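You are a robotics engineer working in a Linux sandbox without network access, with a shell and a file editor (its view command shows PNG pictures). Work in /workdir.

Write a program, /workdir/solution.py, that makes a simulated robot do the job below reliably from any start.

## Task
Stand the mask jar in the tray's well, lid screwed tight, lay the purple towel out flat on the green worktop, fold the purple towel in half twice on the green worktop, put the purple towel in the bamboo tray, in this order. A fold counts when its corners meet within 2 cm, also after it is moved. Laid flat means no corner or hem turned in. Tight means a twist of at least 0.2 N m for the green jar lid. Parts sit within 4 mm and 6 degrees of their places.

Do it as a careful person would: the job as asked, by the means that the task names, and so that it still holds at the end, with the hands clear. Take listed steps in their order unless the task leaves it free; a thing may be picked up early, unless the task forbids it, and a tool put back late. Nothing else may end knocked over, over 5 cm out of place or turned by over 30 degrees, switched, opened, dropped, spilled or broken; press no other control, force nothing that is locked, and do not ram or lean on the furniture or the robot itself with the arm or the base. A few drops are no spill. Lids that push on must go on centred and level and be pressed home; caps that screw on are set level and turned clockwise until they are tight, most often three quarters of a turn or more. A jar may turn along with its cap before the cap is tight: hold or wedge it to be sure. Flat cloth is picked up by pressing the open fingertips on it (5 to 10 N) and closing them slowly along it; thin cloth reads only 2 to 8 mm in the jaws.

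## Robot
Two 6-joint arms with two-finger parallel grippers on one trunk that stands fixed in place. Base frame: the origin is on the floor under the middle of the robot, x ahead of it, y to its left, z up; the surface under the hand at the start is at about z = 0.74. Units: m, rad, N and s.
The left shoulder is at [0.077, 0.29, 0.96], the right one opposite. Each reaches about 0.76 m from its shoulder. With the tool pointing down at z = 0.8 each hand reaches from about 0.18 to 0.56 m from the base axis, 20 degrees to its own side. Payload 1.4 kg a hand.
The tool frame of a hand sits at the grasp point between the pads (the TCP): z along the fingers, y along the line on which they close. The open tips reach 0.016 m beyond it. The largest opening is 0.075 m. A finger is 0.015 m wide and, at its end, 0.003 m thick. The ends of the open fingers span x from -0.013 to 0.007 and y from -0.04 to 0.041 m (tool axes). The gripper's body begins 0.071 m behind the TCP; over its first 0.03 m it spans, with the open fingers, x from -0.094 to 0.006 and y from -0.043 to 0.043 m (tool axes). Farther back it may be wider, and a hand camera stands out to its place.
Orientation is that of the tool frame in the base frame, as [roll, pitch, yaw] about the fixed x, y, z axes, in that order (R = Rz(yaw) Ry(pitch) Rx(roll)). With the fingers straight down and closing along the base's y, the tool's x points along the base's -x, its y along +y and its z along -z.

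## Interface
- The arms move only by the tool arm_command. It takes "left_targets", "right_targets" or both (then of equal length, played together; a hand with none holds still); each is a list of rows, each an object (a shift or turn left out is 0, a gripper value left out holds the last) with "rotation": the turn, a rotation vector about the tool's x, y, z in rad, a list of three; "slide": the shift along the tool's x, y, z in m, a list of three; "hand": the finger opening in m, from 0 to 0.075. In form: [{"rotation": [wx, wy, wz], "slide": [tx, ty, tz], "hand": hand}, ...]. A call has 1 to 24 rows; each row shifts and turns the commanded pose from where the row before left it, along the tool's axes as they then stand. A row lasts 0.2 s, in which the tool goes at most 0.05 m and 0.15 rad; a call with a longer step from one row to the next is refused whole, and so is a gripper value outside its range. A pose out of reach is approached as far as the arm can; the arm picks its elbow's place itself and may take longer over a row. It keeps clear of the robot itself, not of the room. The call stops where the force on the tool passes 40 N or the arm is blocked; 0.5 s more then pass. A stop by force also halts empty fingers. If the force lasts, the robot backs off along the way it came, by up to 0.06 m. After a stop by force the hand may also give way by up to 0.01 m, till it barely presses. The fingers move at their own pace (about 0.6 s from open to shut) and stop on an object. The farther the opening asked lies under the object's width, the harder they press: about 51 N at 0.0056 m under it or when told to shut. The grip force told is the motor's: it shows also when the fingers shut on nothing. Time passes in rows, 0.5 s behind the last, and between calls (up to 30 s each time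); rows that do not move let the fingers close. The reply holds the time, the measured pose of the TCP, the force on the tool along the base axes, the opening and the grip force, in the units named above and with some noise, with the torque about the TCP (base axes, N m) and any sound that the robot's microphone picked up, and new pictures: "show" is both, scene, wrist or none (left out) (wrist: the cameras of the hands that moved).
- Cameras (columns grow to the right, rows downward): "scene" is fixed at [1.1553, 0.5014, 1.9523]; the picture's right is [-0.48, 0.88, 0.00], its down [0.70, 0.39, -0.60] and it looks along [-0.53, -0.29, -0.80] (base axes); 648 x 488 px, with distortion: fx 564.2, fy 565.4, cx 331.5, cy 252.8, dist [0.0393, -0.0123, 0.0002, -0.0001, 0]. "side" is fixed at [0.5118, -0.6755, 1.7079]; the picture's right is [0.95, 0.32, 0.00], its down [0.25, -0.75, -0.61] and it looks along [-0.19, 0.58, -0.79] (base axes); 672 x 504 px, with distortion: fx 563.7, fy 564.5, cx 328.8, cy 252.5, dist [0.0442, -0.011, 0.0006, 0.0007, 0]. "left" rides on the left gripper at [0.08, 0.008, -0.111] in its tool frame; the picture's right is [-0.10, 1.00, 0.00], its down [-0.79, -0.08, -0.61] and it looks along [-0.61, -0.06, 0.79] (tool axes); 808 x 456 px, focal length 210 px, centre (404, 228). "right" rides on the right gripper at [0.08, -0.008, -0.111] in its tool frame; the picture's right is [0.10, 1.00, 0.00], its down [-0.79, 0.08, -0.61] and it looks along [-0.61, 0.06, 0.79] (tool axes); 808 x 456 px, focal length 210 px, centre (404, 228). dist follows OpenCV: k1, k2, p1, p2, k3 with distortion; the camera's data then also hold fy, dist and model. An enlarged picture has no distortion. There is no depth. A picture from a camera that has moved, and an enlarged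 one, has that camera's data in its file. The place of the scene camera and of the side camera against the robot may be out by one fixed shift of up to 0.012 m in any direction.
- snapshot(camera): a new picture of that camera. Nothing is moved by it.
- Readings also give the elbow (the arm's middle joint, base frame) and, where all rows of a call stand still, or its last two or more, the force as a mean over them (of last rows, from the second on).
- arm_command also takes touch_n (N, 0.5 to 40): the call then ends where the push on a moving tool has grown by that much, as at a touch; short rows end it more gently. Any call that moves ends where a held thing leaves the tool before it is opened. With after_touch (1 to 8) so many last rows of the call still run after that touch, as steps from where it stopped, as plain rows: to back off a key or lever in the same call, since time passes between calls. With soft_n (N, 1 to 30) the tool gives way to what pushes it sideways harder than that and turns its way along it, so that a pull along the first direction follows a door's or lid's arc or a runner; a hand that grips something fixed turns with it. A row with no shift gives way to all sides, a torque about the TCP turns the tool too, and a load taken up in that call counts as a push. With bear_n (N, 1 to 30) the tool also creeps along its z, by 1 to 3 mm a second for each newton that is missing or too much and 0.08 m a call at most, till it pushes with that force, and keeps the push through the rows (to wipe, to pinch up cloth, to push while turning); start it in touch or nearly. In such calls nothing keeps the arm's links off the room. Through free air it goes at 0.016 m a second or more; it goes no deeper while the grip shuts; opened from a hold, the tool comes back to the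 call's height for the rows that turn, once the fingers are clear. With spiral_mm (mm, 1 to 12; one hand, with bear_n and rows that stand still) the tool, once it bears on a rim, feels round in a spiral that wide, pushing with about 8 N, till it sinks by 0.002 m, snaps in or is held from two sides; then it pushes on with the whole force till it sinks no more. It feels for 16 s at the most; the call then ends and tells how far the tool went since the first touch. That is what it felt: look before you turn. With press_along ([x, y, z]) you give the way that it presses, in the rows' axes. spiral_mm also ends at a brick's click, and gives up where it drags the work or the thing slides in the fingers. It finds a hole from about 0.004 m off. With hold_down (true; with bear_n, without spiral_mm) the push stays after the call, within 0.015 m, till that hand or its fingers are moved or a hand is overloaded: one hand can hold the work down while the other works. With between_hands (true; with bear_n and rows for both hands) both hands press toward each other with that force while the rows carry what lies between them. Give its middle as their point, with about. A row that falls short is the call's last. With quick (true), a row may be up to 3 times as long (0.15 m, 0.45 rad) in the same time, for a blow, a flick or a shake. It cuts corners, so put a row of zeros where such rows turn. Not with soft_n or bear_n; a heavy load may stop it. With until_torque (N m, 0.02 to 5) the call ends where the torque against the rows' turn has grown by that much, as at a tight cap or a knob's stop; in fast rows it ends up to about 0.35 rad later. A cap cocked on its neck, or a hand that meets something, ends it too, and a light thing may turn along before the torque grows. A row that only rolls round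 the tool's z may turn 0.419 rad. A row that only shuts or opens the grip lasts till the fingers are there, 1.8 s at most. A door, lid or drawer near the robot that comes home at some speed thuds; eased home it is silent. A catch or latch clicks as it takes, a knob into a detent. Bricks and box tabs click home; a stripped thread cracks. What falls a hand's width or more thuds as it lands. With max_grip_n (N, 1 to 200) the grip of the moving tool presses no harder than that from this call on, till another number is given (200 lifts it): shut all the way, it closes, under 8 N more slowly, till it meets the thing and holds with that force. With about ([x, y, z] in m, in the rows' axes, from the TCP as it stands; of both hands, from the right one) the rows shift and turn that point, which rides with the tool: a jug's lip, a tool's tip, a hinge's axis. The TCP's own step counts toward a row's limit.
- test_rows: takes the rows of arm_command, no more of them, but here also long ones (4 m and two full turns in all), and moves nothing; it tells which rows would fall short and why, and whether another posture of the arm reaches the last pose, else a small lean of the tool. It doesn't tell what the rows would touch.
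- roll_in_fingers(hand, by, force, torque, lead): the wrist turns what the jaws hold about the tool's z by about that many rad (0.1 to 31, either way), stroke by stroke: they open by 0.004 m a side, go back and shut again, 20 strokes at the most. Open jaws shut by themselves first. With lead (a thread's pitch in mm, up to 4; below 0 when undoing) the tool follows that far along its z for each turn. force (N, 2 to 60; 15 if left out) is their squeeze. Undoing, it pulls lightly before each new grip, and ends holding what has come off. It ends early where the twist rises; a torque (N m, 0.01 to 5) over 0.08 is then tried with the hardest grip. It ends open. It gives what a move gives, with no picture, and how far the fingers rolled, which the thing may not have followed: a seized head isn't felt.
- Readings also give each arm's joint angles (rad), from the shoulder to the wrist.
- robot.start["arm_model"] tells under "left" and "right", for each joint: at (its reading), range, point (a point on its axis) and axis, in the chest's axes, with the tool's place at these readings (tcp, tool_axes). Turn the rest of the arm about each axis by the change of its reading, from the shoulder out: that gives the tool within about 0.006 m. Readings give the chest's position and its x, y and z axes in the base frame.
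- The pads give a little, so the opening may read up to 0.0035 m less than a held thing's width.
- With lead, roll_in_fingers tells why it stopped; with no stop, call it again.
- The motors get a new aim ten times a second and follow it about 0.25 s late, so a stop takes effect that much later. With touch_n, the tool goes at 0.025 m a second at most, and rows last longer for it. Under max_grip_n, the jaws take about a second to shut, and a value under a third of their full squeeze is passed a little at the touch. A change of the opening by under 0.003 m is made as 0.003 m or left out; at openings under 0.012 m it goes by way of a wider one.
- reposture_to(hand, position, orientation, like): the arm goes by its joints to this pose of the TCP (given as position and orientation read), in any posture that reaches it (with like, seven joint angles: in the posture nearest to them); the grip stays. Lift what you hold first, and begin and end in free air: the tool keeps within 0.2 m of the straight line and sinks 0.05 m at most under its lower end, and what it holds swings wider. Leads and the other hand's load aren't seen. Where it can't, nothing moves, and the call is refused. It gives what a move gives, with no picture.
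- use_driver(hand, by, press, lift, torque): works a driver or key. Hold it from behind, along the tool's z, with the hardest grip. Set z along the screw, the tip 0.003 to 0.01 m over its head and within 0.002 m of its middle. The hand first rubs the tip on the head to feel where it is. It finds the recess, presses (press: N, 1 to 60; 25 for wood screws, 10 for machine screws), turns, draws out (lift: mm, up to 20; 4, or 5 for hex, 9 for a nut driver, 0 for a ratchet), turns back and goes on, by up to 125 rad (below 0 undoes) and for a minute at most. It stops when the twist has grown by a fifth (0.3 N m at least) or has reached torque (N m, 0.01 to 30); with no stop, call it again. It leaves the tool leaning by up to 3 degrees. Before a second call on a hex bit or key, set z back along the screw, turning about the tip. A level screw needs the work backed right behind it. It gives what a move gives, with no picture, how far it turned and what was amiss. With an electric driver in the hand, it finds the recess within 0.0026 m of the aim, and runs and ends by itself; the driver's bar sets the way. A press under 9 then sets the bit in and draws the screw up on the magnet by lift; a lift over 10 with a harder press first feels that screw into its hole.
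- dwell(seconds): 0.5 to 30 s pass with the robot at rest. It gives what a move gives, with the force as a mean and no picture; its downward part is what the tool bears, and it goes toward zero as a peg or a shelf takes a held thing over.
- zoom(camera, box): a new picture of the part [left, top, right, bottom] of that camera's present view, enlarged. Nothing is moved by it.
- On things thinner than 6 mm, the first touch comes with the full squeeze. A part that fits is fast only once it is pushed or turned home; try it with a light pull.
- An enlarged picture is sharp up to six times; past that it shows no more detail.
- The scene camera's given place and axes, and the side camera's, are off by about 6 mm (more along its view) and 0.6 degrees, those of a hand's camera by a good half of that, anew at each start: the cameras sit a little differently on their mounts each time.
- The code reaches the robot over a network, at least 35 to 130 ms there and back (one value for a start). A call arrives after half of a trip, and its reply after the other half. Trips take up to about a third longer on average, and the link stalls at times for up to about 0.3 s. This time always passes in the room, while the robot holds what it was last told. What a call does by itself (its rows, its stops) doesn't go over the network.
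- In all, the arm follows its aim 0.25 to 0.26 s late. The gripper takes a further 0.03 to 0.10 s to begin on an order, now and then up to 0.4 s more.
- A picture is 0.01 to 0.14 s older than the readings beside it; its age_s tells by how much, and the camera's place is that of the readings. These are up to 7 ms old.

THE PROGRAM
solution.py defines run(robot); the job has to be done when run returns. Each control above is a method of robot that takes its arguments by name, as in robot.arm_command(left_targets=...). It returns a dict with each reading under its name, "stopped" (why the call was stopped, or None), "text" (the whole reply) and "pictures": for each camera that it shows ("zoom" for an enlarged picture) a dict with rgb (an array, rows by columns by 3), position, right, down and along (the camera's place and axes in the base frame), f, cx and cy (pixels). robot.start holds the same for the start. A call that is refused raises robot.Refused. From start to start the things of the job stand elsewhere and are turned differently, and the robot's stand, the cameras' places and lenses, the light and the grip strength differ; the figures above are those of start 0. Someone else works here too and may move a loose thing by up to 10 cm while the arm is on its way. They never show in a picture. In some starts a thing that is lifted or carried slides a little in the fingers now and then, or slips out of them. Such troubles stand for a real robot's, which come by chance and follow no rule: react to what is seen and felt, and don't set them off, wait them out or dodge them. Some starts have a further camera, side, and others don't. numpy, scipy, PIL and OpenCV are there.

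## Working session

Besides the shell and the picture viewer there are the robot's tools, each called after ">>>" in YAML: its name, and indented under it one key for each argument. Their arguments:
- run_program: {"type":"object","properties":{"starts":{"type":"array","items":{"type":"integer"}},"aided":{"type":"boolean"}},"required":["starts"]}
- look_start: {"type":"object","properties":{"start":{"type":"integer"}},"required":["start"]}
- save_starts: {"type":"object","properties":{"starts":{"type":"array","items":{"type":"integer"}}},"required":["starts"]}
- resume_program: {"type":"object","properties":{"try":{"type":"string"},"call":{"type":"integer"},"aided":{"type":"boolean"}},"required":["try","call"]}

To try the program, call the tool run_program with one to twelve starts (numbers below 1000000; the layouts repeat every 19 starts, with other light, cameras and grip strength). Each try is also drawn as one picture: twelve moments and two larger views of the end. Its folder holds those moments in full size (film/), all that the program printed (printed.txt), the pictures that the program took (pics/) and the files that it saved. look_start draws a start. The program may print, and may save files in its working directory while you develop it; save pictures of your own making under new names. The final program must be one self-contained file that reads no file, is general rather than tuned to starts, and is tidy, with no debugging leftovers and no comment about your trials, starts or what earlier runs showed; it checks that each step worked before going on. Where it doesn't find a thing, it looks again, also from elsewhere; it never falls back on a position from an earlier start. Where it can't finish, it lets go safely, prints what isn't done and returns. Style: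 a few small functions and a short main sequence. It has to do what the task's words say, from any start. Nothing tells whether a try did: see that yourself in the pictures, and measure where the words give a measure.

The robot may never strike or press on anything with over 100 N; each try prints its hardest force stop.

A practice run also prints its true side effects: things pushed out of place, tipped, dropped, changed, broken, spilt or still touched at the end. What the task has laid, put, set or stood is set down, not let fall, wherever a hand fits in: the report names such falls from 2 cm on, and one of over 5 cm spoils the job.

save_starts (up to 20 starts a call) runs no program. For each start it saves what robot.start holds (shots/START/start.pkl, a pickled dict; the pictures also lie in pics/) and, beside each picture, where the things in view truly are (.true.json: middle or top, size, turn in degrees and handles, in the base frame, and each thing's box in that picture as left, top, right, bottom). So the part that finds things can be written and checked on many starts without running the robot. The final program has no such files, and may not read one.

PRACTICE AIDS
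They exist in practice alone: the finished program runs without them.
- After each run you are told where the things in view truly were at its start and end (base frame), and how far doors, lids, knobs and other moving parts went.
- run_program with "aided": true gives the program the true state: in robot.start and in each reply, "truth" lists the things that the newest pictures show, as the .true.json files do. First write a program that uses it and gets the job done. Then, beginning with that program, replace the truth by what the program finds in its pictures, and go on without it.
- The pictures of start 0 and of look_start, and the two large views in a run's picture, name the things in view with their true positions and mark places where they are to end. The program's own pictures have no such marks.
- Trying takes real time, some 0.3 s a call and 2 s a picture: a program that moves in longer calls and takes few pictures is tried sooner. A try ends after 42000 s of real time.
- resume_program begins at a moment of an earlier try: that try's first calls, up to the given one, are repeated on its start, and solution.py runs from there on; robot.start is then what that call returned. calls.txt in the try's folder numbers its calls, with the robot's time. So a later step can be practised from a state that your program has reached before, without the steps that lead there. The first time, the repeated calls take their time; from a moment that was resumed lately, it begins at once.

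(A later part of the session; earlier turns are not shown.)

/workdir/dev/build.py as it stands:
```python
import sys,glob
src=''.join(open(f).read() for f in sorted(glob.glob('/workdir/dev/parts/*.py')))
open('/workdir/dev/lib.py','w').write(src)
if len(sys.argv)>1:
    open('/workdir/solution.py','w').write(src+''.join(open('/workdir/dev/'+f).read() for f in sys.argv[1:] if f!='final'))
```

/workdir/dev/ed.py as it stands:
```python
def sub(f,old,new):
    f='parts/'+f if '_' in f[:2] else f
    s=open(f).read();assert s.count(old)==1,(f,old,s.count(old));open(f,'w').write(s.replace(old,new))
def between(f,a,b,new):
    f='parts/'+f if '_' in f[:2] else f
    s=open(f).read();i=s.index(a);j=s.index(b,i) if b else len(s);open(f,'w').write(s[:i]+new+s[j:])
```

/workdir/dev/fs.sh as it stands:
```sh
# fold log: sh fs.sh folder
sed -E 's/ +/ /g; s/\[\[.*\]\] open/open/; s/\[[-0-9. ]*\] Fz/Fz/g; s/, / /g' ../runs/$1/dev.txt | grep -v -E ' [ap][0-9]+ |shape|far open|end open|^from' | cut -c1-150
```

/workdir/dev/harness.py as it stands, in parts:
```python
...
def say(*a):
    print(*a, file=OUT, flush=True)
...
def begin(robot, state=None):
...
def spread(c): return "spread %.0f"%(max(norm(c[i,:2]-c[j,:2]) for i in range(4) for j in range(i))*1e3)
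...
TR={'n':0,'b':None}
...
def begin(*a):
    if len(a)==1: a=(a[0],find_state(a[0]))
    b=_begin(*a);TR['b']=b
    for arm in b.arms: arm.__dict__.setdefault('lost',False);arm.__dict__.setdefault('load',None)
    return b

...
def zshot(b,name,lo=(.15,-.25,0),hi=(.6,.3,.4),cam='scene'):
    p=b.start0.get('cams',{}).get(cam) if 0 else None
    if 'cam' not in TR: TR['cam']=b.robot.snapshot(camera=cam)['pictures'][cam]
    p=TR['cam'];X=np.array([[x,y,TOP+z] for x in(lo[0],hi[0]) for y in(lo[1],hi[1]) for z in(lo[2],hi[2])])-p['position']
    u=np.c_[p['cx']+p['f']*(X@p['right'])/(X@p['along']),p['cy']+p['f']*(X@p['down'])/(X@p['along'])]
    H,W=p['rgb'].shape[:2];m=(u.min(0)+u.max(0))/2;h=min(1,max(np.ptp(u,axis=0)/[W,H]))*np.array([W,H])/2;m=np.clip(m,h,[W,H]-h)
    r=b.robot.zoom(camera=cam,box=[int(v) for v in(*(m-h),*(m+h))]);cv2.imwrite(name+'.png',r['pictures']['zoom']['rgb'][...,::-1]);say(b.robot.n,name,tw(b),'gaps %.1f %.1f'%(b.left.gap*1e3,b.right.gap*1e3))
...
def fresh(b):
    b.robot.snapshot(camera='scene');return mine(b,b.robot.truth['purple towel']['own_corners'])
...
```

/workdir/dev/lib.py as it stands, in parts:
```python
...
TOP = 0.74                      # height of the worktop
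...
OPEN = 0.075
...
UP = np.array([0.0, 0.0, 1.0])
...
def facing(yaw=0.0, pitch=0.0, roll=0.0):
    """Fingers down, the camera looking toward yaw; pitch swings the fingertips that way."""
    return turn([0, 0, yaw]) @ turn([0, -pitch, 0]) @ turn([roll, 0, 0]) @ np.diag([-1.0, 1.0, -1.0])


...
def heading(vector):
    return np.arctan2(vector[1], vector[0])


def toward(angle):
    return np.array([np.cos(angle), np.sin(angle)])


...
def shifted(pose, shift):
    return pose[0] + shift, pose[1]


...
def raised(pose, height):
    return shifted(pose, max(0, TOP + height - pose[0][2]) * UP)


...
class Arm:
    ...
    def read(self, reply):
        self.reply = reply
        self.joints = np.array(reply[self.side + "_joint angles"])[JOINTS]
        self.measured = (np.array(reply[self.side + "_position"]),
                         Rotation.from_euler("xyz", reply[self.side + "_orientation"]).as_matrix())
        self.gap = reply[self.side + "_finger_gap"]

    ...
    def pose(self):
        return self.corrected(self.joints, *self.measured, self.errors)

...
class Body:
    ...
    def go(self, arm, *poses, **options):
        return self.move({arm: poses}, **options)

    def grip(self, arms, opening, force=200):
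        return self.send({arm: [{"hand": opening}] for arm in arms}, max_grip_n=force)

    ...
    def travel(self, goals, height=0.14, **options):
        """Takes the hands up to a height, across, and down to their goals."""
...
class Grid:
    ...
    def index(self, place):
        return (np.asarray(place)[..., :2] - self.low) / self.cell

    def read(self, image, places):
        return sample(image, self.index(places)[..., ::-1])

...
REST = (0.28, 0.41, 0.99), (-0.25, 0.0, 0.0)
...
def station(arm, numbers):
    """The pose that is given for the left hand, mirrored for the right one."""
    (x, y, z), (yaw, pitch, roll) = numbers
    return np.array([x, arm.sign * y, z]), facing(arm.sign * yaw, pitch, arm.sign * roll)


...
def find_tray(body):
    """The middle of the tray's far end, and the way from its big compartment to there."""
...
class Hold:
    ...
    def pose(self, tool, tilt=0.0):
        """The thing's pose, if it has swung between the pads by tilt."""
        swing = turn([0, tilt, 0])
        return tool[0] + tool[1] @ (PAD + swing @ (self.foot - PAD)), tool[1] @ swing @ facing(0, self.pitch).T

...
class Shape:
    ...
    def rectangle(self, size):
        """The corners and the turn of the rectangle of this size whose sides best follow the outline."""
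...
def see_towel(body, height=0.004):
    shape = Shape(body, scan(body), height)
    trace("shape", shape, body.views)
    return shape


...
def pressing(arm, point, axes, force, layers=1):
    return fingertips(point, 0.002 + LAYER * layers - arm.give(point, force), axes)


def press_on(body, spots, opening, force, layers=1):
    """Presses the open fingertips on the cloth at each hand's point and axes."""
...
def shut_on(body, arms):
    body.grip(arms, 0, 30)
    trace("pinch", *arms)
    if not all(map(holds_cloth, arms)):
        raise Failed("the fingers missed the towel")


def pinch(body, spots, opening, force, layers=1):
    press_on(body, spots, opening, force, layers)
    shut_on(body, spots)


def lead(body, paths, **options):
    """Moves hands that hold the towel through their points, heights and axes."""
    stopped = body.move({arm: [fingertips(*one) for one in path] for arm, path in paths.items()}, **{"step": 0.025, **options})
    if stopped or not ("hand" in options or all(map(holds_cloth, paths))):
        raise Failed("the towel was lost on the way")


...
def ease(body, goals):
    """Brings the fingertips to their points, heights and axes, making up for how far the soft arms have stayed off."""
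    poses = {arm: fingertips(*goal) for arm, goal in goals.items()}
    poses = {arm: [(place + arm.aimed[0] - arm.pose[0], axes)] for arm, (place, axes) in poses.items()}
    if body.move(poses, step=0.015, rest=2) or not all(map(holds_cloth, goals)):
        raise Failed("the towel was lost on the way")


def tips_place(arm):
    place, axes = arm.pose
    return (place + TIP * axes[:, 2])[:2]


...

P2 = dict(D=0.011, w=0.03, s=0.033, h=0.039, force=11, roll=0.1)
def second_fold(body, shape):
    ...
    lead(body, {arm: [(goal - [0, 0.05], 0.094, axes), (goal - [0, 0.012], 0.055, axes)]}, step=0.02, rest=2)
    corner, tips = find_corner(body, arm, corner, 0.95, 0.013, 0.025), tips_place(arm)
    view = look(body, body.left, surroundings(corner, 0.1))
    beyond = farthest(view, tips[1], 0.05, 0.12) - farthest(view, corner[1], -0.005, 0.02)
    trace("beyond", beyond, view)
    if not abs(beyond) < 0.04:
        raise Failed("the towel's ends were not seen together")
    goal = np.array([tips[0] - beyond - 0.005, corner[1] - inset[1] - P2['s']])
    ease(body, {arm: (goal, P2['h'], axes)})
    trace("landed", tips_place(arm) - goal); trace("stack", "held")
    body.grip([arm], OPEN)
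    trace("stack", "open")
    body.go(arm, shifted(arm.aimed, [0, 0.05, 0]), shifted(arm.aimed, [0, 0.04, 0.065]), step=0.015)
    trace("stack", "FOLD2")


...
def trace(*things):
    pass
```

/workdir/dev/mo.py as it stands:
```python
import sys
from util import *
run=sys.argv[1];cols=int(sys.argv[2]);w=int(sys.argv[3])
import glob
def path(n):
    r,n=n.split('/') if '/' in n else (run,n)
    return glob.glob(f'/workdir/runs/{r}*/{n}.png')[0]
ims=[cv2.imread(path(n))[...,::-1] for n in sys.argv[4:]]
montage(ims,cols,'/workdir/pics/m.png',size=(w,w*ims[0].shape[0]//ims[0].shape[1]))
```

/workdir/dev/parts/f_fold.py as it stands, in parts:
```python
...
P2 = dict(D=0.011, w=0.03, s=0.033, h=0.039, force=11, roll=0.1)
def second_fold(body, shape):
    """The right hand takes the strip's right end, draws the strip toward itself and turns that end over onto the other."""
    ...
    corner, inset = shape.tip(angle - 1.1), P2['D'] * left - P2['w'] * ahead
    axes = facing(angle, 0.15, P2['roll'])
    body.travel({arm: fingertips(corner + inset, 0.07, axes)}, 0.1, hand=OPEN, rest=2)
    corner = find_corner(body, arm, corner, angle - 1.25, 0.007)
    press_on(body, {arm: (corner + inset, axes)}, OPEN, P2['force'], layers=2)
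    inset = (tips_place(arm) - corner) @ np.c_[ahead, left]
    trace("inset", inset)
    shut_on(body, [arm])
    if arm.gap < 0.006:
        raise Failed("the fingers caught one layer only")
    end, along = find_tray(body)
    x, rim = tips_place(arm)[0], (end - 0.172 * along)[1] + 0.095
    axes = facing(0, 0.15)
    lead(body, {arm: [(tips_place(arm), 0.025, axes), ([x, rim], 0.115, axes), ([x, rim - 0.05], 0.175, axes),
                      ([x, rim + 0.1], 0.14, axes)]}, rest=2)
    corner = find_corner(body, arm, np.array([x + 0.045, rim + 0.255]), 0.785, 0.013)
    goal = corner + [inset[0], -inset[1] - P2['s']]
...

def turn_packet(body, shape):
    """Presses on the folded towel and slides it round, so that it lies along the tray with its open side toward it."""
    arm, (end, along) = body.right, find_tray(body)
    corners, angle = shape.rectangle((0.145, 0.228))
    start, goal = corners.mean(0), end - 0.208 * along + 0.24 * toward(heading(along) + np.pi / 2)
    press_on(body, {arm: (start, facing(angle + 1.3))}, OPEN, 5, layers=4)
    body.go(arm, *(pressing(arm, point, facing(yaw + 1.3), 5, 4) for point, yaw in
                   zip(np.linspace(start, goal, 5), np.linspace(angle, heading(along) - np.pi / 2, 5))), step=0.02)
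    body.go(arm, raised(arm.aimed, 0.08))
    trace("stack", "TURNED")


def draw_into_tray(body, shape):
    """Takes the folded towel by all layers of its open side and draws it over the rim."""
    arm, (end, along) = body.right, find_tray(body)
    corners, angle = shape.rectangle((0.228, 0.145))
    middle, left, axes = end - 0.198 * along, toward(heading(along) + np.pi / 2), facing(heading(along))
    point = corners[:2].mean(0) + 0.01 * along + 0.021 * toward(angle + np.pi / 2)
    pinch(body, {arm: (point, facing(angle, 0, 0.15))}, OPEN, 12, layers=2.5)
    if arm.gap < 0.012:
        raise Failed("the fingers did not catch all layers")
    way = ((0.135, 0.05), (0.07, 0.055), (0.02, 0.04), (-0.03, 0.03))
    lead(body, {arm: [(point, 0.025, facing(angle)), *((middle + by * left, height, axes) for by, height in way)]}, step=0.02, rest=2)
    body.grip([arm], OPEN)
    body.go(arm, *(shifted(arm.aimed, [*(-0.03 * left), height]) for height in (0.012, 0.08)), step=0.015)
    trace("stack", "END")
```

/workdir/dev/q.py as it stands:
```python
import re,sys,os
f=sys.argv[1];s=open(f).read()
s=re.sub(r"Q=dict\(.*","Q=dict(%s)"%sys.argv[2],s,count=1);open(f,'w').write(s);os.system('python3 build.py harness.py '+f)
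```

>>> resume_program:
  try: "070_start64"
  call: 284
  aided: true

```text
start 64: the program ran to its end; ended at 572 s after 39 calls; force stops 0; side effects: none; picture: runs/082_start64/film.png
truly, at the start (base frame, m): mask jar middle [0.315, 0.23, 0.764], turned 95.0 degrees; green jar lid middle [0.519, 0.296, 0.747], turned -33.0 degrees; purple towel middle [0.552, 0.049, 0.764], its own corners [[0.462, 0.003, 0.743], [0.617, -0.064, 0.743], [0.69, 0.079, 0.754], [0.458, 0.025, 0.762]], 26% lying open; green worktop top [0.535, -0.012, 0.74], turned -90.0 degrees; tray top [0.401, -0.348, 0.745], turned -90.0 degrees; compact lid middle [0.405, 0.57, 0.814], turned to -0.0 degrees (shut 0.0, open 115.0); blush compact middle [0.405, 0.57, 0.805], turned -90.0 degrees; tester wipe middle [0.504, 0.517, 0.804], its own corners [[0.473, 0.55, 0.803], [0.475, 0.49, 0.803], [0.535, 0.484, 0.803], [0.533, 0.544, 0.803]], 100% lying open; stray mascara middle [0.495, 0.63, 0.86], turned 0.0 degrees; tester brush middle [0.438, 0.687, 0.808], turned 86.0 degrees; bamboo tray middle [0.437, -0.348, 0.753], turned -90.0 degrees; tester brush middle [0.438, 0.727, 0.808], turned 86.0 degrees; glass cloth middle [0.638, 0.588, 0.803], its own corners [[0.559, 0.66, 0.804], [0.567, 0.512, 0.803], [0.714, 0.517, 0.803], [0.706, 0.665, 0.803]], 100% lying open
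truly, at the end (base frame, m): mask jar middle [0.57, -0.348, 0.769], turned -36.0 degrees; green jar lid middle [0.57, -0.348, 0.791], turned -65.0 degrees; purple towel middle [0.398, -0.35, 0.76], its own corners [[0.289, -0.285, 0.762], [0.307, -0.27, 0.769], [0.321, -0.267, 0.751], [0.292, -0.305, 0.748]], 25% lying open; green worktop top [0.535, -0.012, 0.74], turned -90.0 degrees; tray top [0.401, -0.348, 0.745], turned -90.0 degrees; compact lid middle [0.405, 0.57, 0.814], turned to -0.0 degrees (shut 0.0, open 115.0); blush compact middle [0.405, 0.57, 0.805], turned -90.0 degrees; bamboo tray middle [0.437, -0.348, 0.753], turned -90.0 degrees; tester wipe middle [0.504, 0.517, 0.804], its own corners [[0.473, 0.55, 0.803], [0.475, 0.49, 0.803], [0.535, 0.484, 0.803], [0.533, 0.544, 0.803]], 100% lying open; pink scent flask middle [0.375, -0.633, 0.774], turned -85.0 degrees; stray mascara middle [0.495, 0.63, 0.86], turned 0.0 degrees; tester brush middle [0.438, 0.687, 0.808], turned 86.0 degrees; purple scent flask middle [0.391, -0.703, 0.774], turned -87.0 degrees; atomiser pump middle [0.525, -0.653, 0.782], turned -90.0 degrees; tester brush middle [0.438, 0.727, 0.808], turned 86.0 degrees; atomiser pump middle [0.525, -0.703, 0.782], turned -90.0 degrees
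truly, parts that move: compact lid turns from 0 (shut) to 115 (open) degrees: -0 at the start, -0 to -0 on the way, -0 at the end
```

```bash
cd /workdir/dev; sh fs.sh 082_start64; python3 mo.py 082_start64 4 400 w2 w3 w4 w5 p2 p3 p4 p999
```

```text
290 pressed [313 -42] x [0 -9 -4 4] y [0 -2 15 9] z [3 9 12 32] tcp [399 -172 21] gap 74.3 spread 18
295 pinch r [400 -158 24] Fz 10.3 gap 14.7
296 shut [314 -50] x [0 -9 -5 5] y [0 -2 15 9] z [3 9 11 33] tcp [400 -158 24] gap 14.7 spread 18
301 lifted [333 -156] x [0 -7 -6 -4] y [0 -4 10 42] z [3 31 20 30] tcp [400 -141 164] gap 10.6 spread 46
306 over [352 -238] x [0 -40 -39 -23] y [0 -24 -1 17] z [12 24 21 34] tcp [398 -318 130] gap 10.6 spread 47
311 drawn [323 -266] x [0 -27 -30 -12] y [0 -38 -17 -3] z [11 9 22 32] tcp [397 -385 57] gap 10.6 spread 47
316 open [323 -266] x [0 -29 -32 -14] y [0 -38 -18 -3] z [11 8 22 29] tcp [398 -384 56] gap 75.0 spread 48
321 end [323 -266] x [0 -29 -32 -14] y [0 -38 -18 -3] z [11 8 22 29] tcp [395 -414 132] gap 75.0 spread 48
```

View /workdir/pics/m.png

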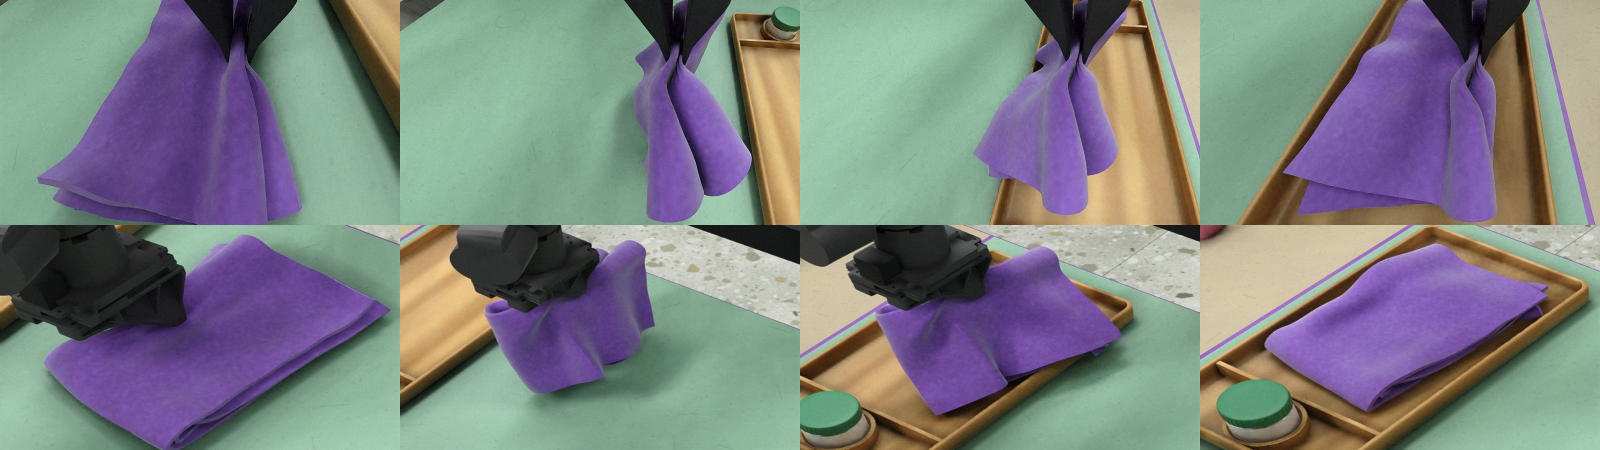

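```bash
cd /workdir/dev
cat > exp65.py <<'E'
Q=dict(w=.055)
def st(b,tag,pic=True):
    c=fresh(b)[[2,3,0,1]];I=lambda a:np.round(a*1e3).astype(int).tolist()
    say(b.robot.n,tag,I(c[0,:2]),'x',I(c[:,0]-c[0,0]),'y',I(c[:,1]-c[0,1]),'z',I(c[:,2]-TOP),'tcp',I(b.right.pose[0]-TOP*UP),'gap',round(b.right.gap*1e3,1),spread(c))
    if pic and Q['pic']:
        p=b.right.pose[0];n=TR['k']=TR.get('k',0)+1
        zshot(b,f'p{n}',(p[0]-.1,p[1]-.08,0),(p[0]+.1,p[1]+.08,p[2]-TOP))
def run(robot):
    t=time.time();b=body=begin(robot)
    try:
        shape=see_towel(b,.015)
        arm, (end, along) = body.right, find_tray(body)
        corners, angle = shape.rectangle((0.145, 0.228))
        point = corners[2] - Q['w'] * toward(angle) - Q['D'] * toward(angle + np.pi / 2)
        press_on(body, {arm: (point, facing(angle, 0.15, -0.15))}, OPEN, 12, layers=2.5);st(b,'pressed',False)
        shut_on(body,[arm]);st(b,'shut')
        left, axes = toward(heading(along) + np.pi / 2), facing(heading(along) - np.pi / 2, 0.15)
        near = end - 0.338 * along - (0.072 - Q['w']) * left
        lead(body, {arm: [(point - [0, by], height, facing(angle, 0.15)) for by, height in ((0, 0.03), (0.06, 0.12), (0.15, 0.24))]}, step=0.02, rest=2);st(b,'lifted')
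        lead(body, {arm: [(near + 0.1 * along, 0.25, axes), (near + 0.03 * along, 0.235, axes)]}, step=0.02, rest=3);st(b,'over')
        lead(body, {arm: [(near + by * along, height, axes) for by, height in Q['way']]}, step=0.02, rest=2);st(b,'laid')
        body.grip([arm], OPEN);st(b,'open')
        body.go(arm, *(shifted(arm.aimed, [*(by * along), height]) for by,height in ((0.012,.005), (.025,0.08))), step=0.015);st(b,'end',False)
        b.travel({b.right:station(b.right,REST)});c=end-.208*along;zshot(b,'p999',(c[0]-.13,c[1]-.09,0),(c[0]+.13,c[1]+.09,.03))
    except Exception:
        import traceback;say(traceback.format_exc())
E
python3 q.py exp65.py "w=.055,D=.021,way=((.03,.2),(.085,.165),(.15,.095),(.195,.035)),pic=True"
```

```text
(no output)
```

>>> resume_program:
  try: "076_start57"
  call: 201
  aided: true

```text
start 57: the program ran to its end; ended at 371 s after 27 calls; force stops 0; side effects: none; picture: runs/083_start57/film.png
truly, at the start (base frame, m): mask jar middle [0.412, 0.37, 0.764], turned 0.0 degrees; green jar lid middle [0.506, 0.371, 0.747], turned 146.0 degrees; purple towel middle [0.357, 0.093, 0.764], its own corners [[0.27, 0.072, 0.743], [0.391, -0.031, 0.743], [0.471, 0.134, 0.743], [0.257, 0.111, 0.765]], 26% lying open; green worktop top [0.435, -0.012, 0.74], turned -90.0 degrees; tray top [0.301, -0.348, 0.745], turned -90.0 degrees; bamboo tray middle [0.337, -0.348, 0.753], turned -90.0 degrees; tester wipe middle [0.404, 0.517, 0.804], its own corners [[0.373, 0.55, 0.803], [0.375, 0.49, 0.803], [0.435, 0.484, 0.803], [0.433, 0.544, 0.803]], 100% lying open; compact lid middle [0.305, 0.57, 0.814], turned to -0.0 degrees (shut 0.0, open 115.0); blush compact middle [0.305, 0.57, 0.805], turned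 -90.0 degrees
truly, at the end (base frame, m): mask jar middle [0.469, -0.348, 0.769], turned -125.0 degrees; green jar lid middle [0.469, -0.348, 0.791], turned 179.0 degrees; purple towel middle [0.299, -0.369, 0.759], its own corners [[0.417, -0.409, 0.76], [0.407, -0.406, 0.77], [0.408, -0.412, 0.749], [0.421, -0.402, 0.752]], 26% lying open; green worktop top [0.435, -0.012, 0.74], turned -90.0 degrees; tray top [0.3, -0.348, 0.745], turned -90.0 degrees; compact lid middle [0.305, 0.57, 0.814], turned to -0.0 degrees (shut 0.0, open 115.0); blush compact middle [0.305, 0.57, 0.805], turned -90.0 degrees; tester wipe middle [0.404, 0.517, 0.804], its own corners [[0.373, 0.55, 0.803], [0.375, 0.49, 0.803], [0.435, 0.484, 0.803], [0.433, 0.544, 0.803]], 100% lying open; bamboo tray middle [0.337, -0.348, 0.753], turned -90.0 degrees; stray mascara middle [0.395, 0.63, 0.86], turned 0.0 degrees; pink scent flask middle [0.275, -0.633, 0.774], turned -85.0 degrees; tester brush middle [0.338, 0.687, 0.808], turned 86.0 degrees; atomiser pump middle [0.425, -0.653, 0.782], turned -90.0 degrees; purple scent flask middle [0.291, -0.703, 0.774], turned -87.0 degrees; glass cloth middle [0.538, 0.588, 0.803], its own corners [[0.459, 0.66, 0.804], [0.467, 0.512, 0.803], [0.614, 0.517, 0.803], [0.606, 0.665, 0.803]], 100% lying open; tester brush middle [0.338, 0.727, 0.808], turned 86.0 degrees
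truly, parts that move: compact lid turns from 0 (shut) to 115 (open) degrees: -0 at the start, -0 to -0 on the way, -0 at the end
```

```bash
cd /workdir/dev; sh fs.sh 083_start57; python3 mo.py 083_start57 3 500 p1 p2 p3 p4 p5 p999
```

```text
207 pressed [487 23] x [0 -5 0 -6] y [0 6 10 -5] z [5 9 15 34] tcp [435 16 20] gap 74.6 spread 16
208 pinch r [437 4 22] Fz 15.2 gap 18.4
209 shut [469 32] x [0 2 10 7] y [0 -8 -17 -29] z [14 20 53 59] tcp [437 4 22] gap 18.4 spread 30
213 lifted [469 -109] x [0 2 1 2] y [0 -6 -21 -32] z [243 245 289 287] tcp [432 -137 254] gap 16.0 spread 32
217 over [232 -402] x [0 -8 -24 -34] y [0 -1 7 5] z [244 245 291 289] tcp [202 -362 254] gap 15.6 spread 34
220 laid [390 -405] x [0 -8 -24 -33] y [0 1 9 7] z [43 44 90 88] tcp [361 -363 53] gap 15.6 spread 34
223 open [413 -413] x [0 -5 -7 -16] y [0 4 1 8] z [10 44 52 59] tcp [364 -364 52] gap 75.0 spread 18
226 end [413 -413] x [0 13 9 -1] y [0 10 3 6] z [9 12 20 30] tcp [388 -364 128] gap 75.0 spread 16
```

View /workdir/pics/m.png

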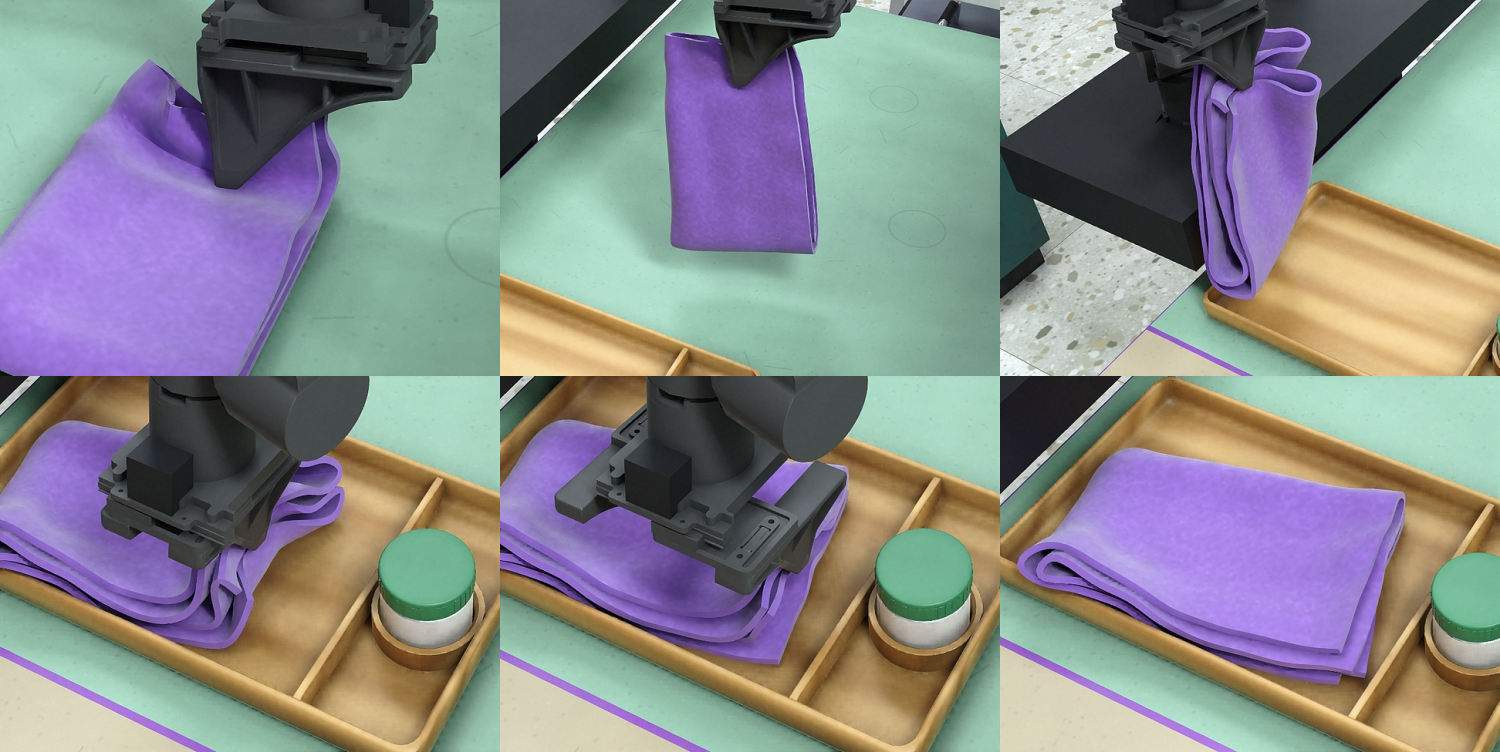

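```bash
cd /workdir/dev; sed -i "s/(0.072 - Q\['w'\])/(0.06 - Q['w'])/" exp65.py; python3 q.py exp65.py "w=.06,D=.021,way=((.03,.2),(.085,.165),(.15,.095),(.195,.035)),pic=True"
```

```text
(no output)
```

>>> resume_program:
  try: "070_start64"
  call: 275
  aided: true

```text
start 64: the program ran to its end; ended at 558 s after 27 calls; force stops 0; side effects: none; picture: runs/084_start64/film.png
truly, at the start (base frame, m): mask jar middle [0.315, 0.23, 0.764], turned 95.0 degrees; green jar lid middle [0.519, 0.296, 0.747], turned -33.0 degrees; purple towel middle [0.552, 0.049, 0.764], its own corners [[0.462, 0.003, 0.743], [0.617, -0.064, 0.743], [0.69, 0.079, 0.754], [0.458, 0.025, 0.762]], 26% lying open; green worktop top [0.535, -0.012, 0.74], turned -90.0 degrees; tray top [0.401, -0.348, 0.745], turned -90.0 degrees; compact lid middle [0.405, 0.57, 0.814], turned to -0.0 degrees (shut 0.0, open 115.0); blush compact middle [0.405, 0.57, 0.805], turned -90.0 degrees; tester wipe middle [0.504, 0.517, 0.804], its own corners [[0.473, 0.55, 0.803], [0.475, 0.49, 0.803], [0.535, 0.484, 0.803], [0.533, 0.544, 0.803]], 100% lying open; stray mascara middle [0.495, 0.63, 0.86], turned 0.0 degrees; tester brush middle [0.438, 0.687, 0.808], turned 86.0 degrees; bamboo tray middle [0.437, -0.348, 0.753], turned -90.0 degrees; tester brush middle [0.438, 0.727, 0.808], turned 86.0 degrees; glass cloth middle [0.638, 0.588, 0.803], its own corners [[0.559, 0.66, 0.804], [0.567, 0.512, 0.803], [0.714, 0.517, 0.803], [0.706, 0.665, 0.803]], 100% lying open
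truly, at the end (base frame, m): mask jar middle [0.57, -0.348, 0.769], turned -36.0 degrees; green jar lid middle [0.57, -0.348, 0.791], turned -65.0 degrees; purple towel middle [0.407, -0.34, 0.76], its own corners [[0.511, -0.406, 0.748], [0.507, -0.405, 0.763], [0.525, -0.355, 0.756], [0.511, -0.387, 0.748]], 26% lying open; green worktop top [0.535, -0.012, 0.74], turned -90.0 degrees; tray top [0.401, -0.348, 0.745], turned -90.0 degrees; compact lid middle [0.405, 0.57, 0.814], turned to -0.0 degrees (shut 0.0, open 115.0); blush compact middle [0.405, 0.57, 0.805], turned -90.0 degrees; bamboo tray middle [0.437, -0.348, 0.753], turned -90.0 degrees; tester wipe middle [0.504, 0.517, 0.804], its own corners [[0.473, 0.55, 0.803], [0.475, 0.49, 0.803], [0.535, 0.484, 0.803], [0.533, 0.544, 0.803]], 100% lying open; pink scent flask middle [0.375, -0.633, 0.774], turned -85.0 degrees; stray mascara middle [0.495, 0.63, 0.86], turned 0.0 degrees; tester brush middle [0.438, 0.687, 0.808], turned 86.0 degrees; purple scent flask middle [0.391, -0.703, 0.774], turned -87.0 degrees; atomiser pump middle [0.525, -0.653, 0.782], turned -90.0 degrees; tester brush middle [0.438, 0.727, 0.808], turned 86.0 degrees; atomiser pump middle [0.525, -0.703, 0.782], turned -90.0 degrees
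truly, parts that move: compact lid turns from 0 (shut) to 115 (open) degrees: -0 at the start, -0 to -0 on the way, -0 at the end
```

>>> resume_program:
  try: "066_start64"
  call: 272
  aided: true

```text
start 64: the program ran to its end; ended at 552 s after 27 calls; force stops 0; side effects: none; picture: runs/085_start64/film.png
truly, at the start (base frame, m): mask jar middle [0.315, 0.23, 0.764], turned 95.0 degrees; green jar lid middle [0.519, 0.296, 0.747], turned -33.0 degrees; purple towel middle [0.552, 0.049, 0.764], its own corners [[0.462, 0.003, 0.743], [0.617, -0.064, 0.743], [0.69, 0.079, 0.754], [0.458, 0.025, 0.762]], 26% lying open; green worktop top [0.535, -0.012, 0.74], turned -90.0 degrees; tray top [0.401, -0.348, 0.745], turned -90.0 degrees; compact lid middle [0.405, 0.57, 0.814], turned to -0.0 degrees (shut 0.0, open 115.0); blush compact middle [0.405, 0.57, 0.805], turned -90.0 degrees; tester wipe middle [0.504, 0.517, 0.804], its own corners [[0.473, 0.55, 0.803], [0.475, 0.49, 0.803], [0.535, 0.484, 0.803], [0.533, 0.544, 0.803]], 100% lying open; stray mascara middle [0.495, 0.63, 0.86], turned 0.0 degrees; tester brush middle [0.438, 0.687, 0.808], turned 86.0 degrees; bamboo tray middle [0.437, -0.348, 0.753], turned -90.0 degrees; tester brush middle [0.438, 0.727, 0.808], turned 86.0 degrees; glass cloth middle [0.638, 0.588, 0.803], its own corners [[0.559, 0.66, 0.804], [0.567, 0.512, 0.803], [0.714, 0.517, 0.803], [0.706, 0.665, 0.803]], 100% lying open
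truly, at the end (base frame, m): mask jar middle [0.57, -0.348, 0.769], turned -36.0 degrees; green jar lid middle [0.57, -0.348, 0.791], turned -65.0 degrees; purple towel middle [0.409, -0.345, 0.761], its own corners [[0.519, -0.398, 0.768], [0.506, -0.391, 0.785], [0.509, -0.4, 0.748], [0.505, -0.41, 0.76]], 24% lying open; green worktop top [0.535, -0.012, 0.74], turned -90.0 degrees; tray top [0.401, -0.348, 0.745], turned -90.0 degrees; compact lid middle [0.405, 0.57, 0.814], turned to -0.0 degrees (shut 0.0, open 115.0); blush compact middle [0.405, 0.57, 0.805], turned -90.0 degrees; tester wipe middle [0.504, 0.517, 0.804], its own corners [[0.473, 0.55, 0.803], [0.475, 0.49, 0.803], [0.535, 0.484, 0.803], [0.533, 0.544, 0.803]], 100% lying open; bamboo tray middle [0.437, -0.348, 0.753], turned -90.0 degrees; pink scent flask middle [0.375, -0.633, 0.774], turned -85.0 degrees; stray mascara middle [0.495, 0.63, 0.86], turned 0.0 degrees; tester brush middle [0.438, 0.687, 0.808], turned 86.0 degrees; purple scent flask middle [0.391, -0.703, 0.774], turned -87.0 degrees; atomiser pump middle [0.525, -0.653, 0.782], turned -90.0 degrees; tester brush middle [0.438, 0.727, 0.808], turned 86.0 degrees; atomiser pump middle [0.525, -0.703, 0.782], turned -90.0 degrees
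truly, parts that move: compact lid turns from 0 (shut) to 115 (open) degrees: -0 at the start, -0 to -0 on the way, -0 at the end
```

```bash
cd /workdir/dev; sh fs.sh 084_start64; sh fs.sh 085_start64; python3 mo.py 084_start64 3 420 p2 p3 p999 ../085_start64/p2 ../085_start64/p3 ../085_start64/p999
```

```text
281 pressed [506 11] x [0 -2 15 8] y [0 9 6 -5] z [3 8 10 34] tcp [455 5 22] gap 74.5 spread 17
282 pinch r [455 -6 25] Fz 13.1 gap 16.6
283 shut [496 7] x [0 3 18 16] y [0 -5 4 -18] z [10 15 33 59] tcp [455 -6 25] gap 16.6 spread 24
287 lifted [492 -128] x [0 3 19 18] y [0 -8 -1 -24] z [235 238 255 281] tcp [453 -148 252] gap 10.8 spread 30
291 over [324 -381] x [0 -10 -5 -26] y [0 -4 -19 -14] z [238 241 263 287] tcp [296 -346 253] gap 10.3 spread 30
294 laid [487 -383] x [0 -15 -9 -30] y [0 -7 -23 -17] z [29 43 65 90] tcp [455 -350 58] gap 10.3 spread 34
297 open [525 -355] x [0 -16 -14 -24] y [0 -33 -52 -51] z [19 24 20 37] tcp [458 -350 57] gap 75.0 spread 56
300 end [527 -353] x [0 -14 -14 -18] y [0 -32 -51 -50] z [16 8 8 23] tcp [485 -351 131] gap 75.0 spread 53
278 pressed [502 15] x [0 -7 -15 -17] y [0 6 15 -6] z [5 9 17 35] tcp [436 10 23] gap 74.7 spread 21
279 pinch r [437 0 25] Fz 12.7 gap 14.7
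280 shut [494 21] x [0 -9 -6 -10] y [0 2 -8 -24] z [18 19 32 57] tcp [437 0 25] gap 14.7 spread 26
284 lifted [474 -97] x [0 4 11 6] y [0 -17 -34 -46] z [243 247 256 281] tcp [434 -141 252] gap 9.9 spread 46
288 over [351 -361] x [0 -25 -40 -55] y [0 -25 -32 -23] z [239 248 259 285] tcp [294 -344 254] gap 9.7 spread 60
291 laid [509 -379] x [0 -20 -35 -51] y [0 -13 -18 -10] z [42 48 61 87] tcp [457 -348 57] gap 9.9 spread 52
294 open [511 -398] x [0 -4 -10 -34] y [0 -5 -2 10] z [8 24 61 75] tcp [460 -347 57] gap 75.0 spread 35
297 end [511 -398] x [0 -4 10 -3] y [0 -10 2 9] z [8 20 28 45] tcp [485 -350 132] gap 75.0 spread 19Traceback (most recent call last):
  File "/workdir/dev/mo.py", line 8, in <module>
    ims=[cv2.imread(path(n))[...,::-1] for n in sys.argv[4:]]
                    ~~~~^^^
  File "/workdir/dev/mo.py", line 6, in path
    r,n=n.split('/') if '/' in n else (run,n)
    ^^^
ValueError: too many values to unpack (expected 2)
```

View /workdir/pics/m.png

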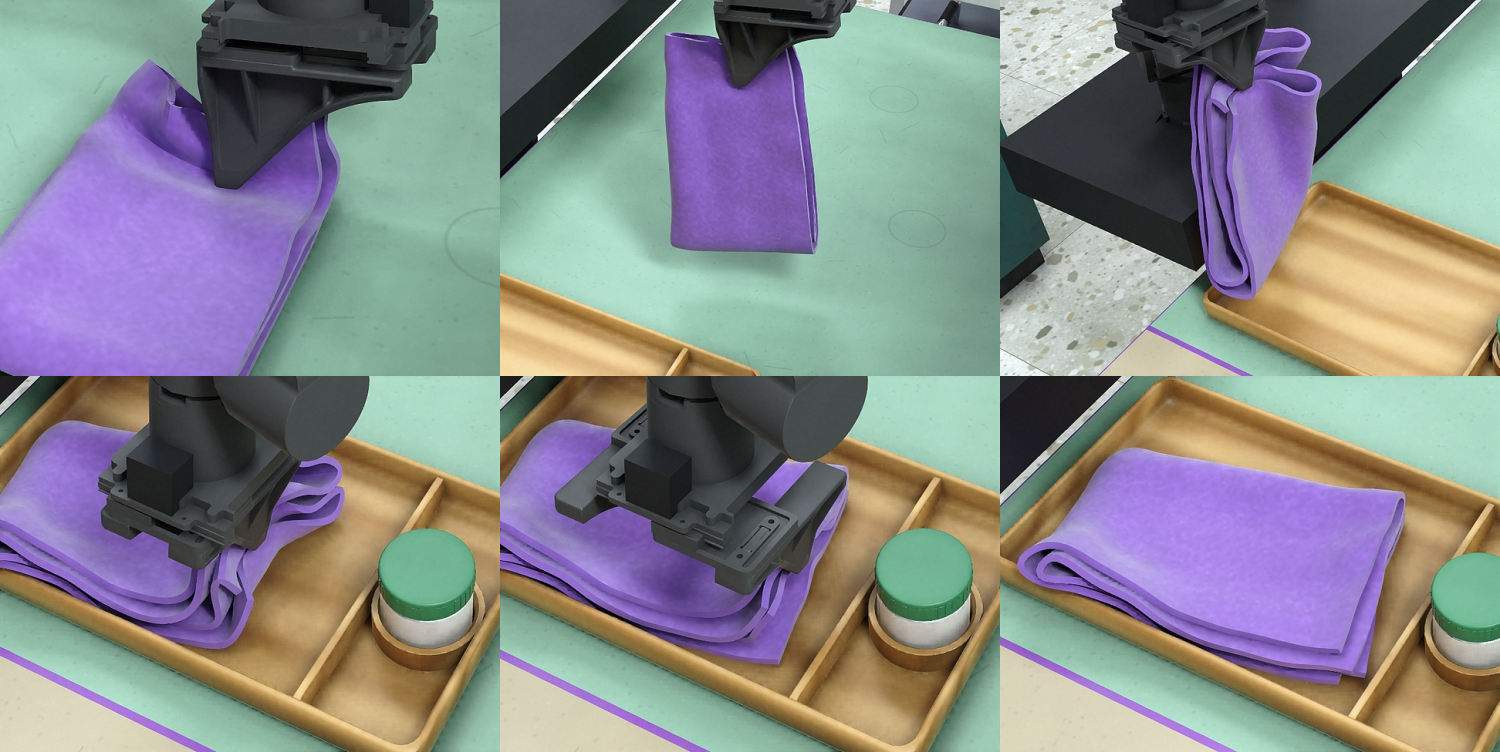

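```bash
cd /workdir/dev
python3 - <<'E'
from ed import *
s=open('parts/f_fold.py').read()
i=s.index('def turn_packet')
s=s[:i]+'''def turn_packet(body, shape):
    """Presses on the folded towel and slides it round, so that it lies along the tray with its closed side toward it."""
    arm, (end, along) = body.right, find_tray(body)
    corners, angle = shape.rectangle((0.145, 0.228))
    start, goal = corners.mean(0), end - 0.208 * along + 0.24 * toward(heading(along) + np.pi / 2)
    press_on(body, {arm: (start, facing(angle))}, OPEN, 5, layers=4)
    body.go(arm, *(pressing(arm, point, facing(yaw), 5, 4) for point, yaw in
                   zip(np.linspace(start, goal, 5), np.linspace(angle, heading(along) + np.pi / 2, 5))), step=0.02)
    body.go(arm, raised(arm.aimed, 0.08))
    trace("stack", "TURNED")


def draw_into_tray(body, shape):
    """Takes the folded towel by the middle of its closed side and draws it over the rim."""
    arm, (end, along) = body.right, find_tray(body)
    corners, angle = shape.rectangle((0.228, 0.145))
    middle, left, axes = end - 0.206 * along, toward(heading(along) + np.pi / 2), facing(heading(along))
    point = corners[:2].mean(0) + 0.021 * toward(angle + np.pi / 2)
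    pinch(body, {arm: (point, facing(angle, 0, 0.15))}, OPEN, 12, layers=2)
    way = ((0.145, 0.065), (0.07, 0.07), (0.02, 0.06), (-0.032, 0.035))
    lead(body, {arm: [(point, 0.03, facing(angle)), *((middle + by * left, height, axes) for by, height in way)]}, step=0.02, rest=2)
    trace("drawn", arm)
    body.grip([arm], OPEN)
    body.go(arm, *(shifted(arm.aimed, [*(-0.03 * left), height]) for height in (0.012, 0.08)), step=0.015)
    trace("stack", "END")
'''
s=s.replace("if arm.gap < 0.006:","if arm.gap < 0.0035:")
open('parts/f_fold.py','w').write(s)
E
cat > exp63.py <<'E'
Q=dict(D=.004)
def run(robot):
    t=time.time();b=begin(robot);P2.update(Q)
    try:
        second_fold(b,see_towel(b,.008));c=fresh(b).mean(0);sh=see_towel(b,.015);zshot(b,'p998',(c[0]-.15,c[1]-.23,0),(c[0]+.02,c[1]+.02,.03))
        turn_packet(b,sh)
        draw_into_tray(b,see_towel(b,.015));b.travel({b.right:station(b.right,REST)});c=fresh(b).mean(0);zshot(b,'p999',(c[0]-.03,c[1]-.16,0),(c[0]+.23,c[1]+.02,.03))
    except Exception:
        import traceback;say(traceback.format_exc())
E
python3 q.py exp63.py "D=.004"
```

```text
(no output)
```

>>> resume_program:
  try: "066_start57"
  call: 174
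  aided: true

```text
start 57: the program ran to its end; ended at 371 s after 49 calls; force stops 0; side effects: none; picture: runs/086_start57/film.png
truly, at the start (base frame, m): mask jar middle [0.412, 0.37, 0.764], turned 0.0 degrees; green jar lid middle [0.506, 0.371, 0.747], turned 146.0 degrees; purple towel middle [0.357, 0.093, 0.764], its own corners [[0.27, 0.072, 0.743], [0.391, -0.031, 0.743], [0.471, 0.134, 0.743], [0.257, 0.111, 0.765]], 26% lying open; green worktop top [0.435, -0.012, 0.74], turned -90.0 degrees; tray top [0.301, -0.348, 0.745], turned -90.0 degrees; bamboo tray middle [0.337, -0.348, 0.753], turned -90.0 degrees; tester wipe middle [0.404, 0.517, 0.804], its own corners [[0.373, 0.55, 0.803], [0.375, 0.49, 0.803], [0.435, 0.484, 0.803], [0.433, 0.544, 0.803]], 100% lying open; compact lid middle [0.305, 0.57, 0.814], turned to -0.0 degrees (shut 0.0, open 115.0); blush compact middle [0.305, 0.57, 0.805], turned -90.0 degrees
truly, at the end (base frame, m): mask jar middle [0.469, -0.348, 0.769], turned -125.0 degrees; green jar lid middle [0.469, -0.348, 0.791], turned 179.0 degrees; purple towel middle [0.298, -0.345, 0.758], its own corners [[0.19, -0.283, 0.759], [0.217, -0.274, 0.764], [0.201, -0.264, 0.75], [0.197, -0.279, 0.754]], 26% lying open; green worktop top [0.435, -0.012, 0.74], turned -90.0 degrees; tray top [0.3, -0.348, 0.745], turned -90.0 degrees; compact lid middle [0.305, 0.57, 0.814], turned to -0.0 degrees (shut 0.0, open 115.0); blush compact middle [0.305, 0.57, 0.805], turned -90.0 degrees; tester wipe middle [0.404, 0.517, 0.804], its own corners [[0.373, 0.55, 0.803], [0.375, 0.49, 0.803], [0.435, 0.484, 0.803], [0.433, 0.544, 0.803]], 100% lying open; bamboo tray middle [0.337, -0.348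, 0.753], turned -90.0 degrees; stray mascara middle [0.395, 0.63, 0.86], turned 0.0 degrees; pink scent flask middle [0.275, -0.633, 0.774], turned -85.0 degrees; tester brush middle [0.338, 0.687, 0.808], turned 86.0 degrees; atomiser pump middle [0.425, -0.653, 0.782], turned -90.0 degrees; purple scent flask middle [0.291, -0.703, 0.774], turned -87.0 degrees; glass cloth middle [0.538, 0.588, 0.803], its own corners [[0.459, 0.66, 0.804], [0.467, 0.512, 0.803], [0.614, 0.517, 0.803], [0.606, 0.665, 0.803]], 100% lying open; tester brush middle [0.338, 0.727, 0.808], turned 86.0 degrees
truly, parts that move: compact lid turns from 0 (shut) to 115 (open) degrees: -0 at the start, -0 to -0 on the way, -0 at the end
```

```bash
cd /workdir/dev; sh fs.sh 086_start57; python3 mo.py 086_start57 4 420 c190 l192 p998 p999
```

```text
180 corner r [ 459. -171.] seen-true [(0 -7.9 -3.2) (1 -2.8 3.8)]
182 inset [-31.5 1.5]
183 pinch r [432 -161 19] Fz 10.2 gap 5.4
186 corner r [475. 35.] seen-true [(2 -5.6 11.1) (3 1.3 4.1)]
190 corner r [475. 35.] seen-true [(2 -5.6 9.8) (3 1.4 3.8)]
192 beyond 8.7 true 4.7
193 landed [1.6 1.5]
194 held at [471 16] along [14 21 -15 -21] across [-7 -2 -3 11] z [5 12 60 57] spread 45
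196 open at [472 33] along [-3 4 10 -11] across [-6 0 4 2] z [5 9 14 21] spread 21
198 FOLD2 at [472 33] along [-3 4 10 -11] across [-6 0 4 2] z [5 9 14 21] spread 21
210 TURNED at [212 -41] along [-4 3 11 -10] across [-6 -1 3 4] z [5 9 14 21] spread 21
216 pinch r [312 -156 23] Fz 11.2 gap 11.2
217 drawn r [302 -377 54] Fz 0.6 gap 9.2
220 END at [207 -274] along [0 4 11 -16] across [-11 4 8 -1] z [10 14 19 24] spread 28
```

View /workdir/pics/m.png

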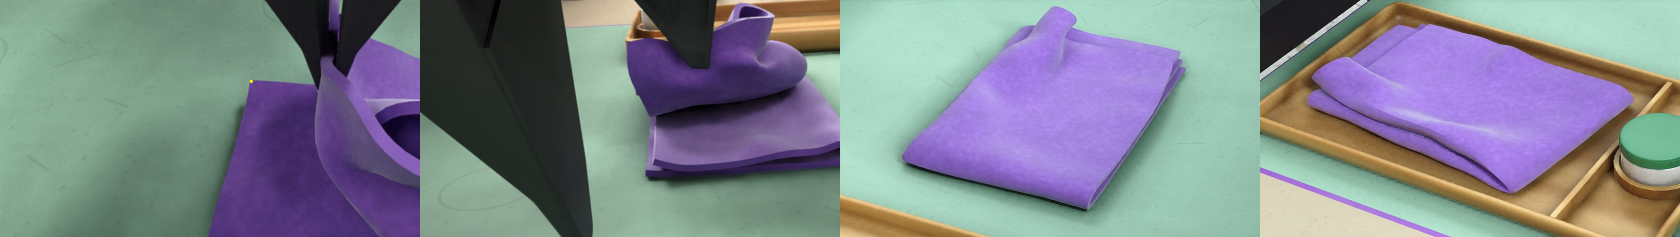

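```bash
cd /workdir/dev; python3 - <<'E'
from ed import *
between('f_fold.py',"    ease(body, {arm: (goal, P2['h'], axes)})",'    trace("stack", "FOLD2")','''    if P2['tilt']:
        body.go(body.left, shifted(body.left.aimed, [0, 0.1, 0.04]), rest=0)
        axes = facing(0, 0.15, -P2['tilt'])
        lead(body, {arm: [(goal - [0, 0.008], P2['h'] + 0.01, axes)]}, step=0.02, rest=2)
    ease(body, {arm: (goal, P2['h'], axes)})
    trace("landed", tips_place(arm) - goal); trace("stack", "held"); trace("look", arm, goal); trace("pic", arm)
    if P2['tilt']:
        body.go(arm, shifted(arm.aimed, -0.018 * axes[:, 1]), step=0.006, hand=(0.012, 0.05), rest=2)
        trace("stack", "open"); trace("look", arm, goal); trace("pic", arm)
        body.go(arm, shifted(arm.aimed, [0, 0.04, 0.005]), shifted(arm.aimed, [0, 0.05, 0.06]), step=0.015)
    else:
        body.grip([arm], OPEN)
        trace("stack", "open")
        body.go(arm, shifted(arm.aimed, [0, 0.05, 0]), shifted(arm.aimed, [0, 0.04, 0.065]), step=0.015)
''')
sub('f_fold.py',"force=11, roll=0.1)","force=11, roll=0.1, tilt=0)")
E
python3 - <<'E'
import sys;sys.path.insert(0,'/workdir/dev')
from lib import *
print(facing(0,.15,-.7).T.round(2))
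E
python3 q.py exp63.py "D=.005,w=.055,tilt=.7,h=.026,s=.036"
```

```text
[[-0.99  0.   -0.15]
 [ 0.1   0.76 -0.64]
 [ 0.11 -0.64 -0.76]]
```

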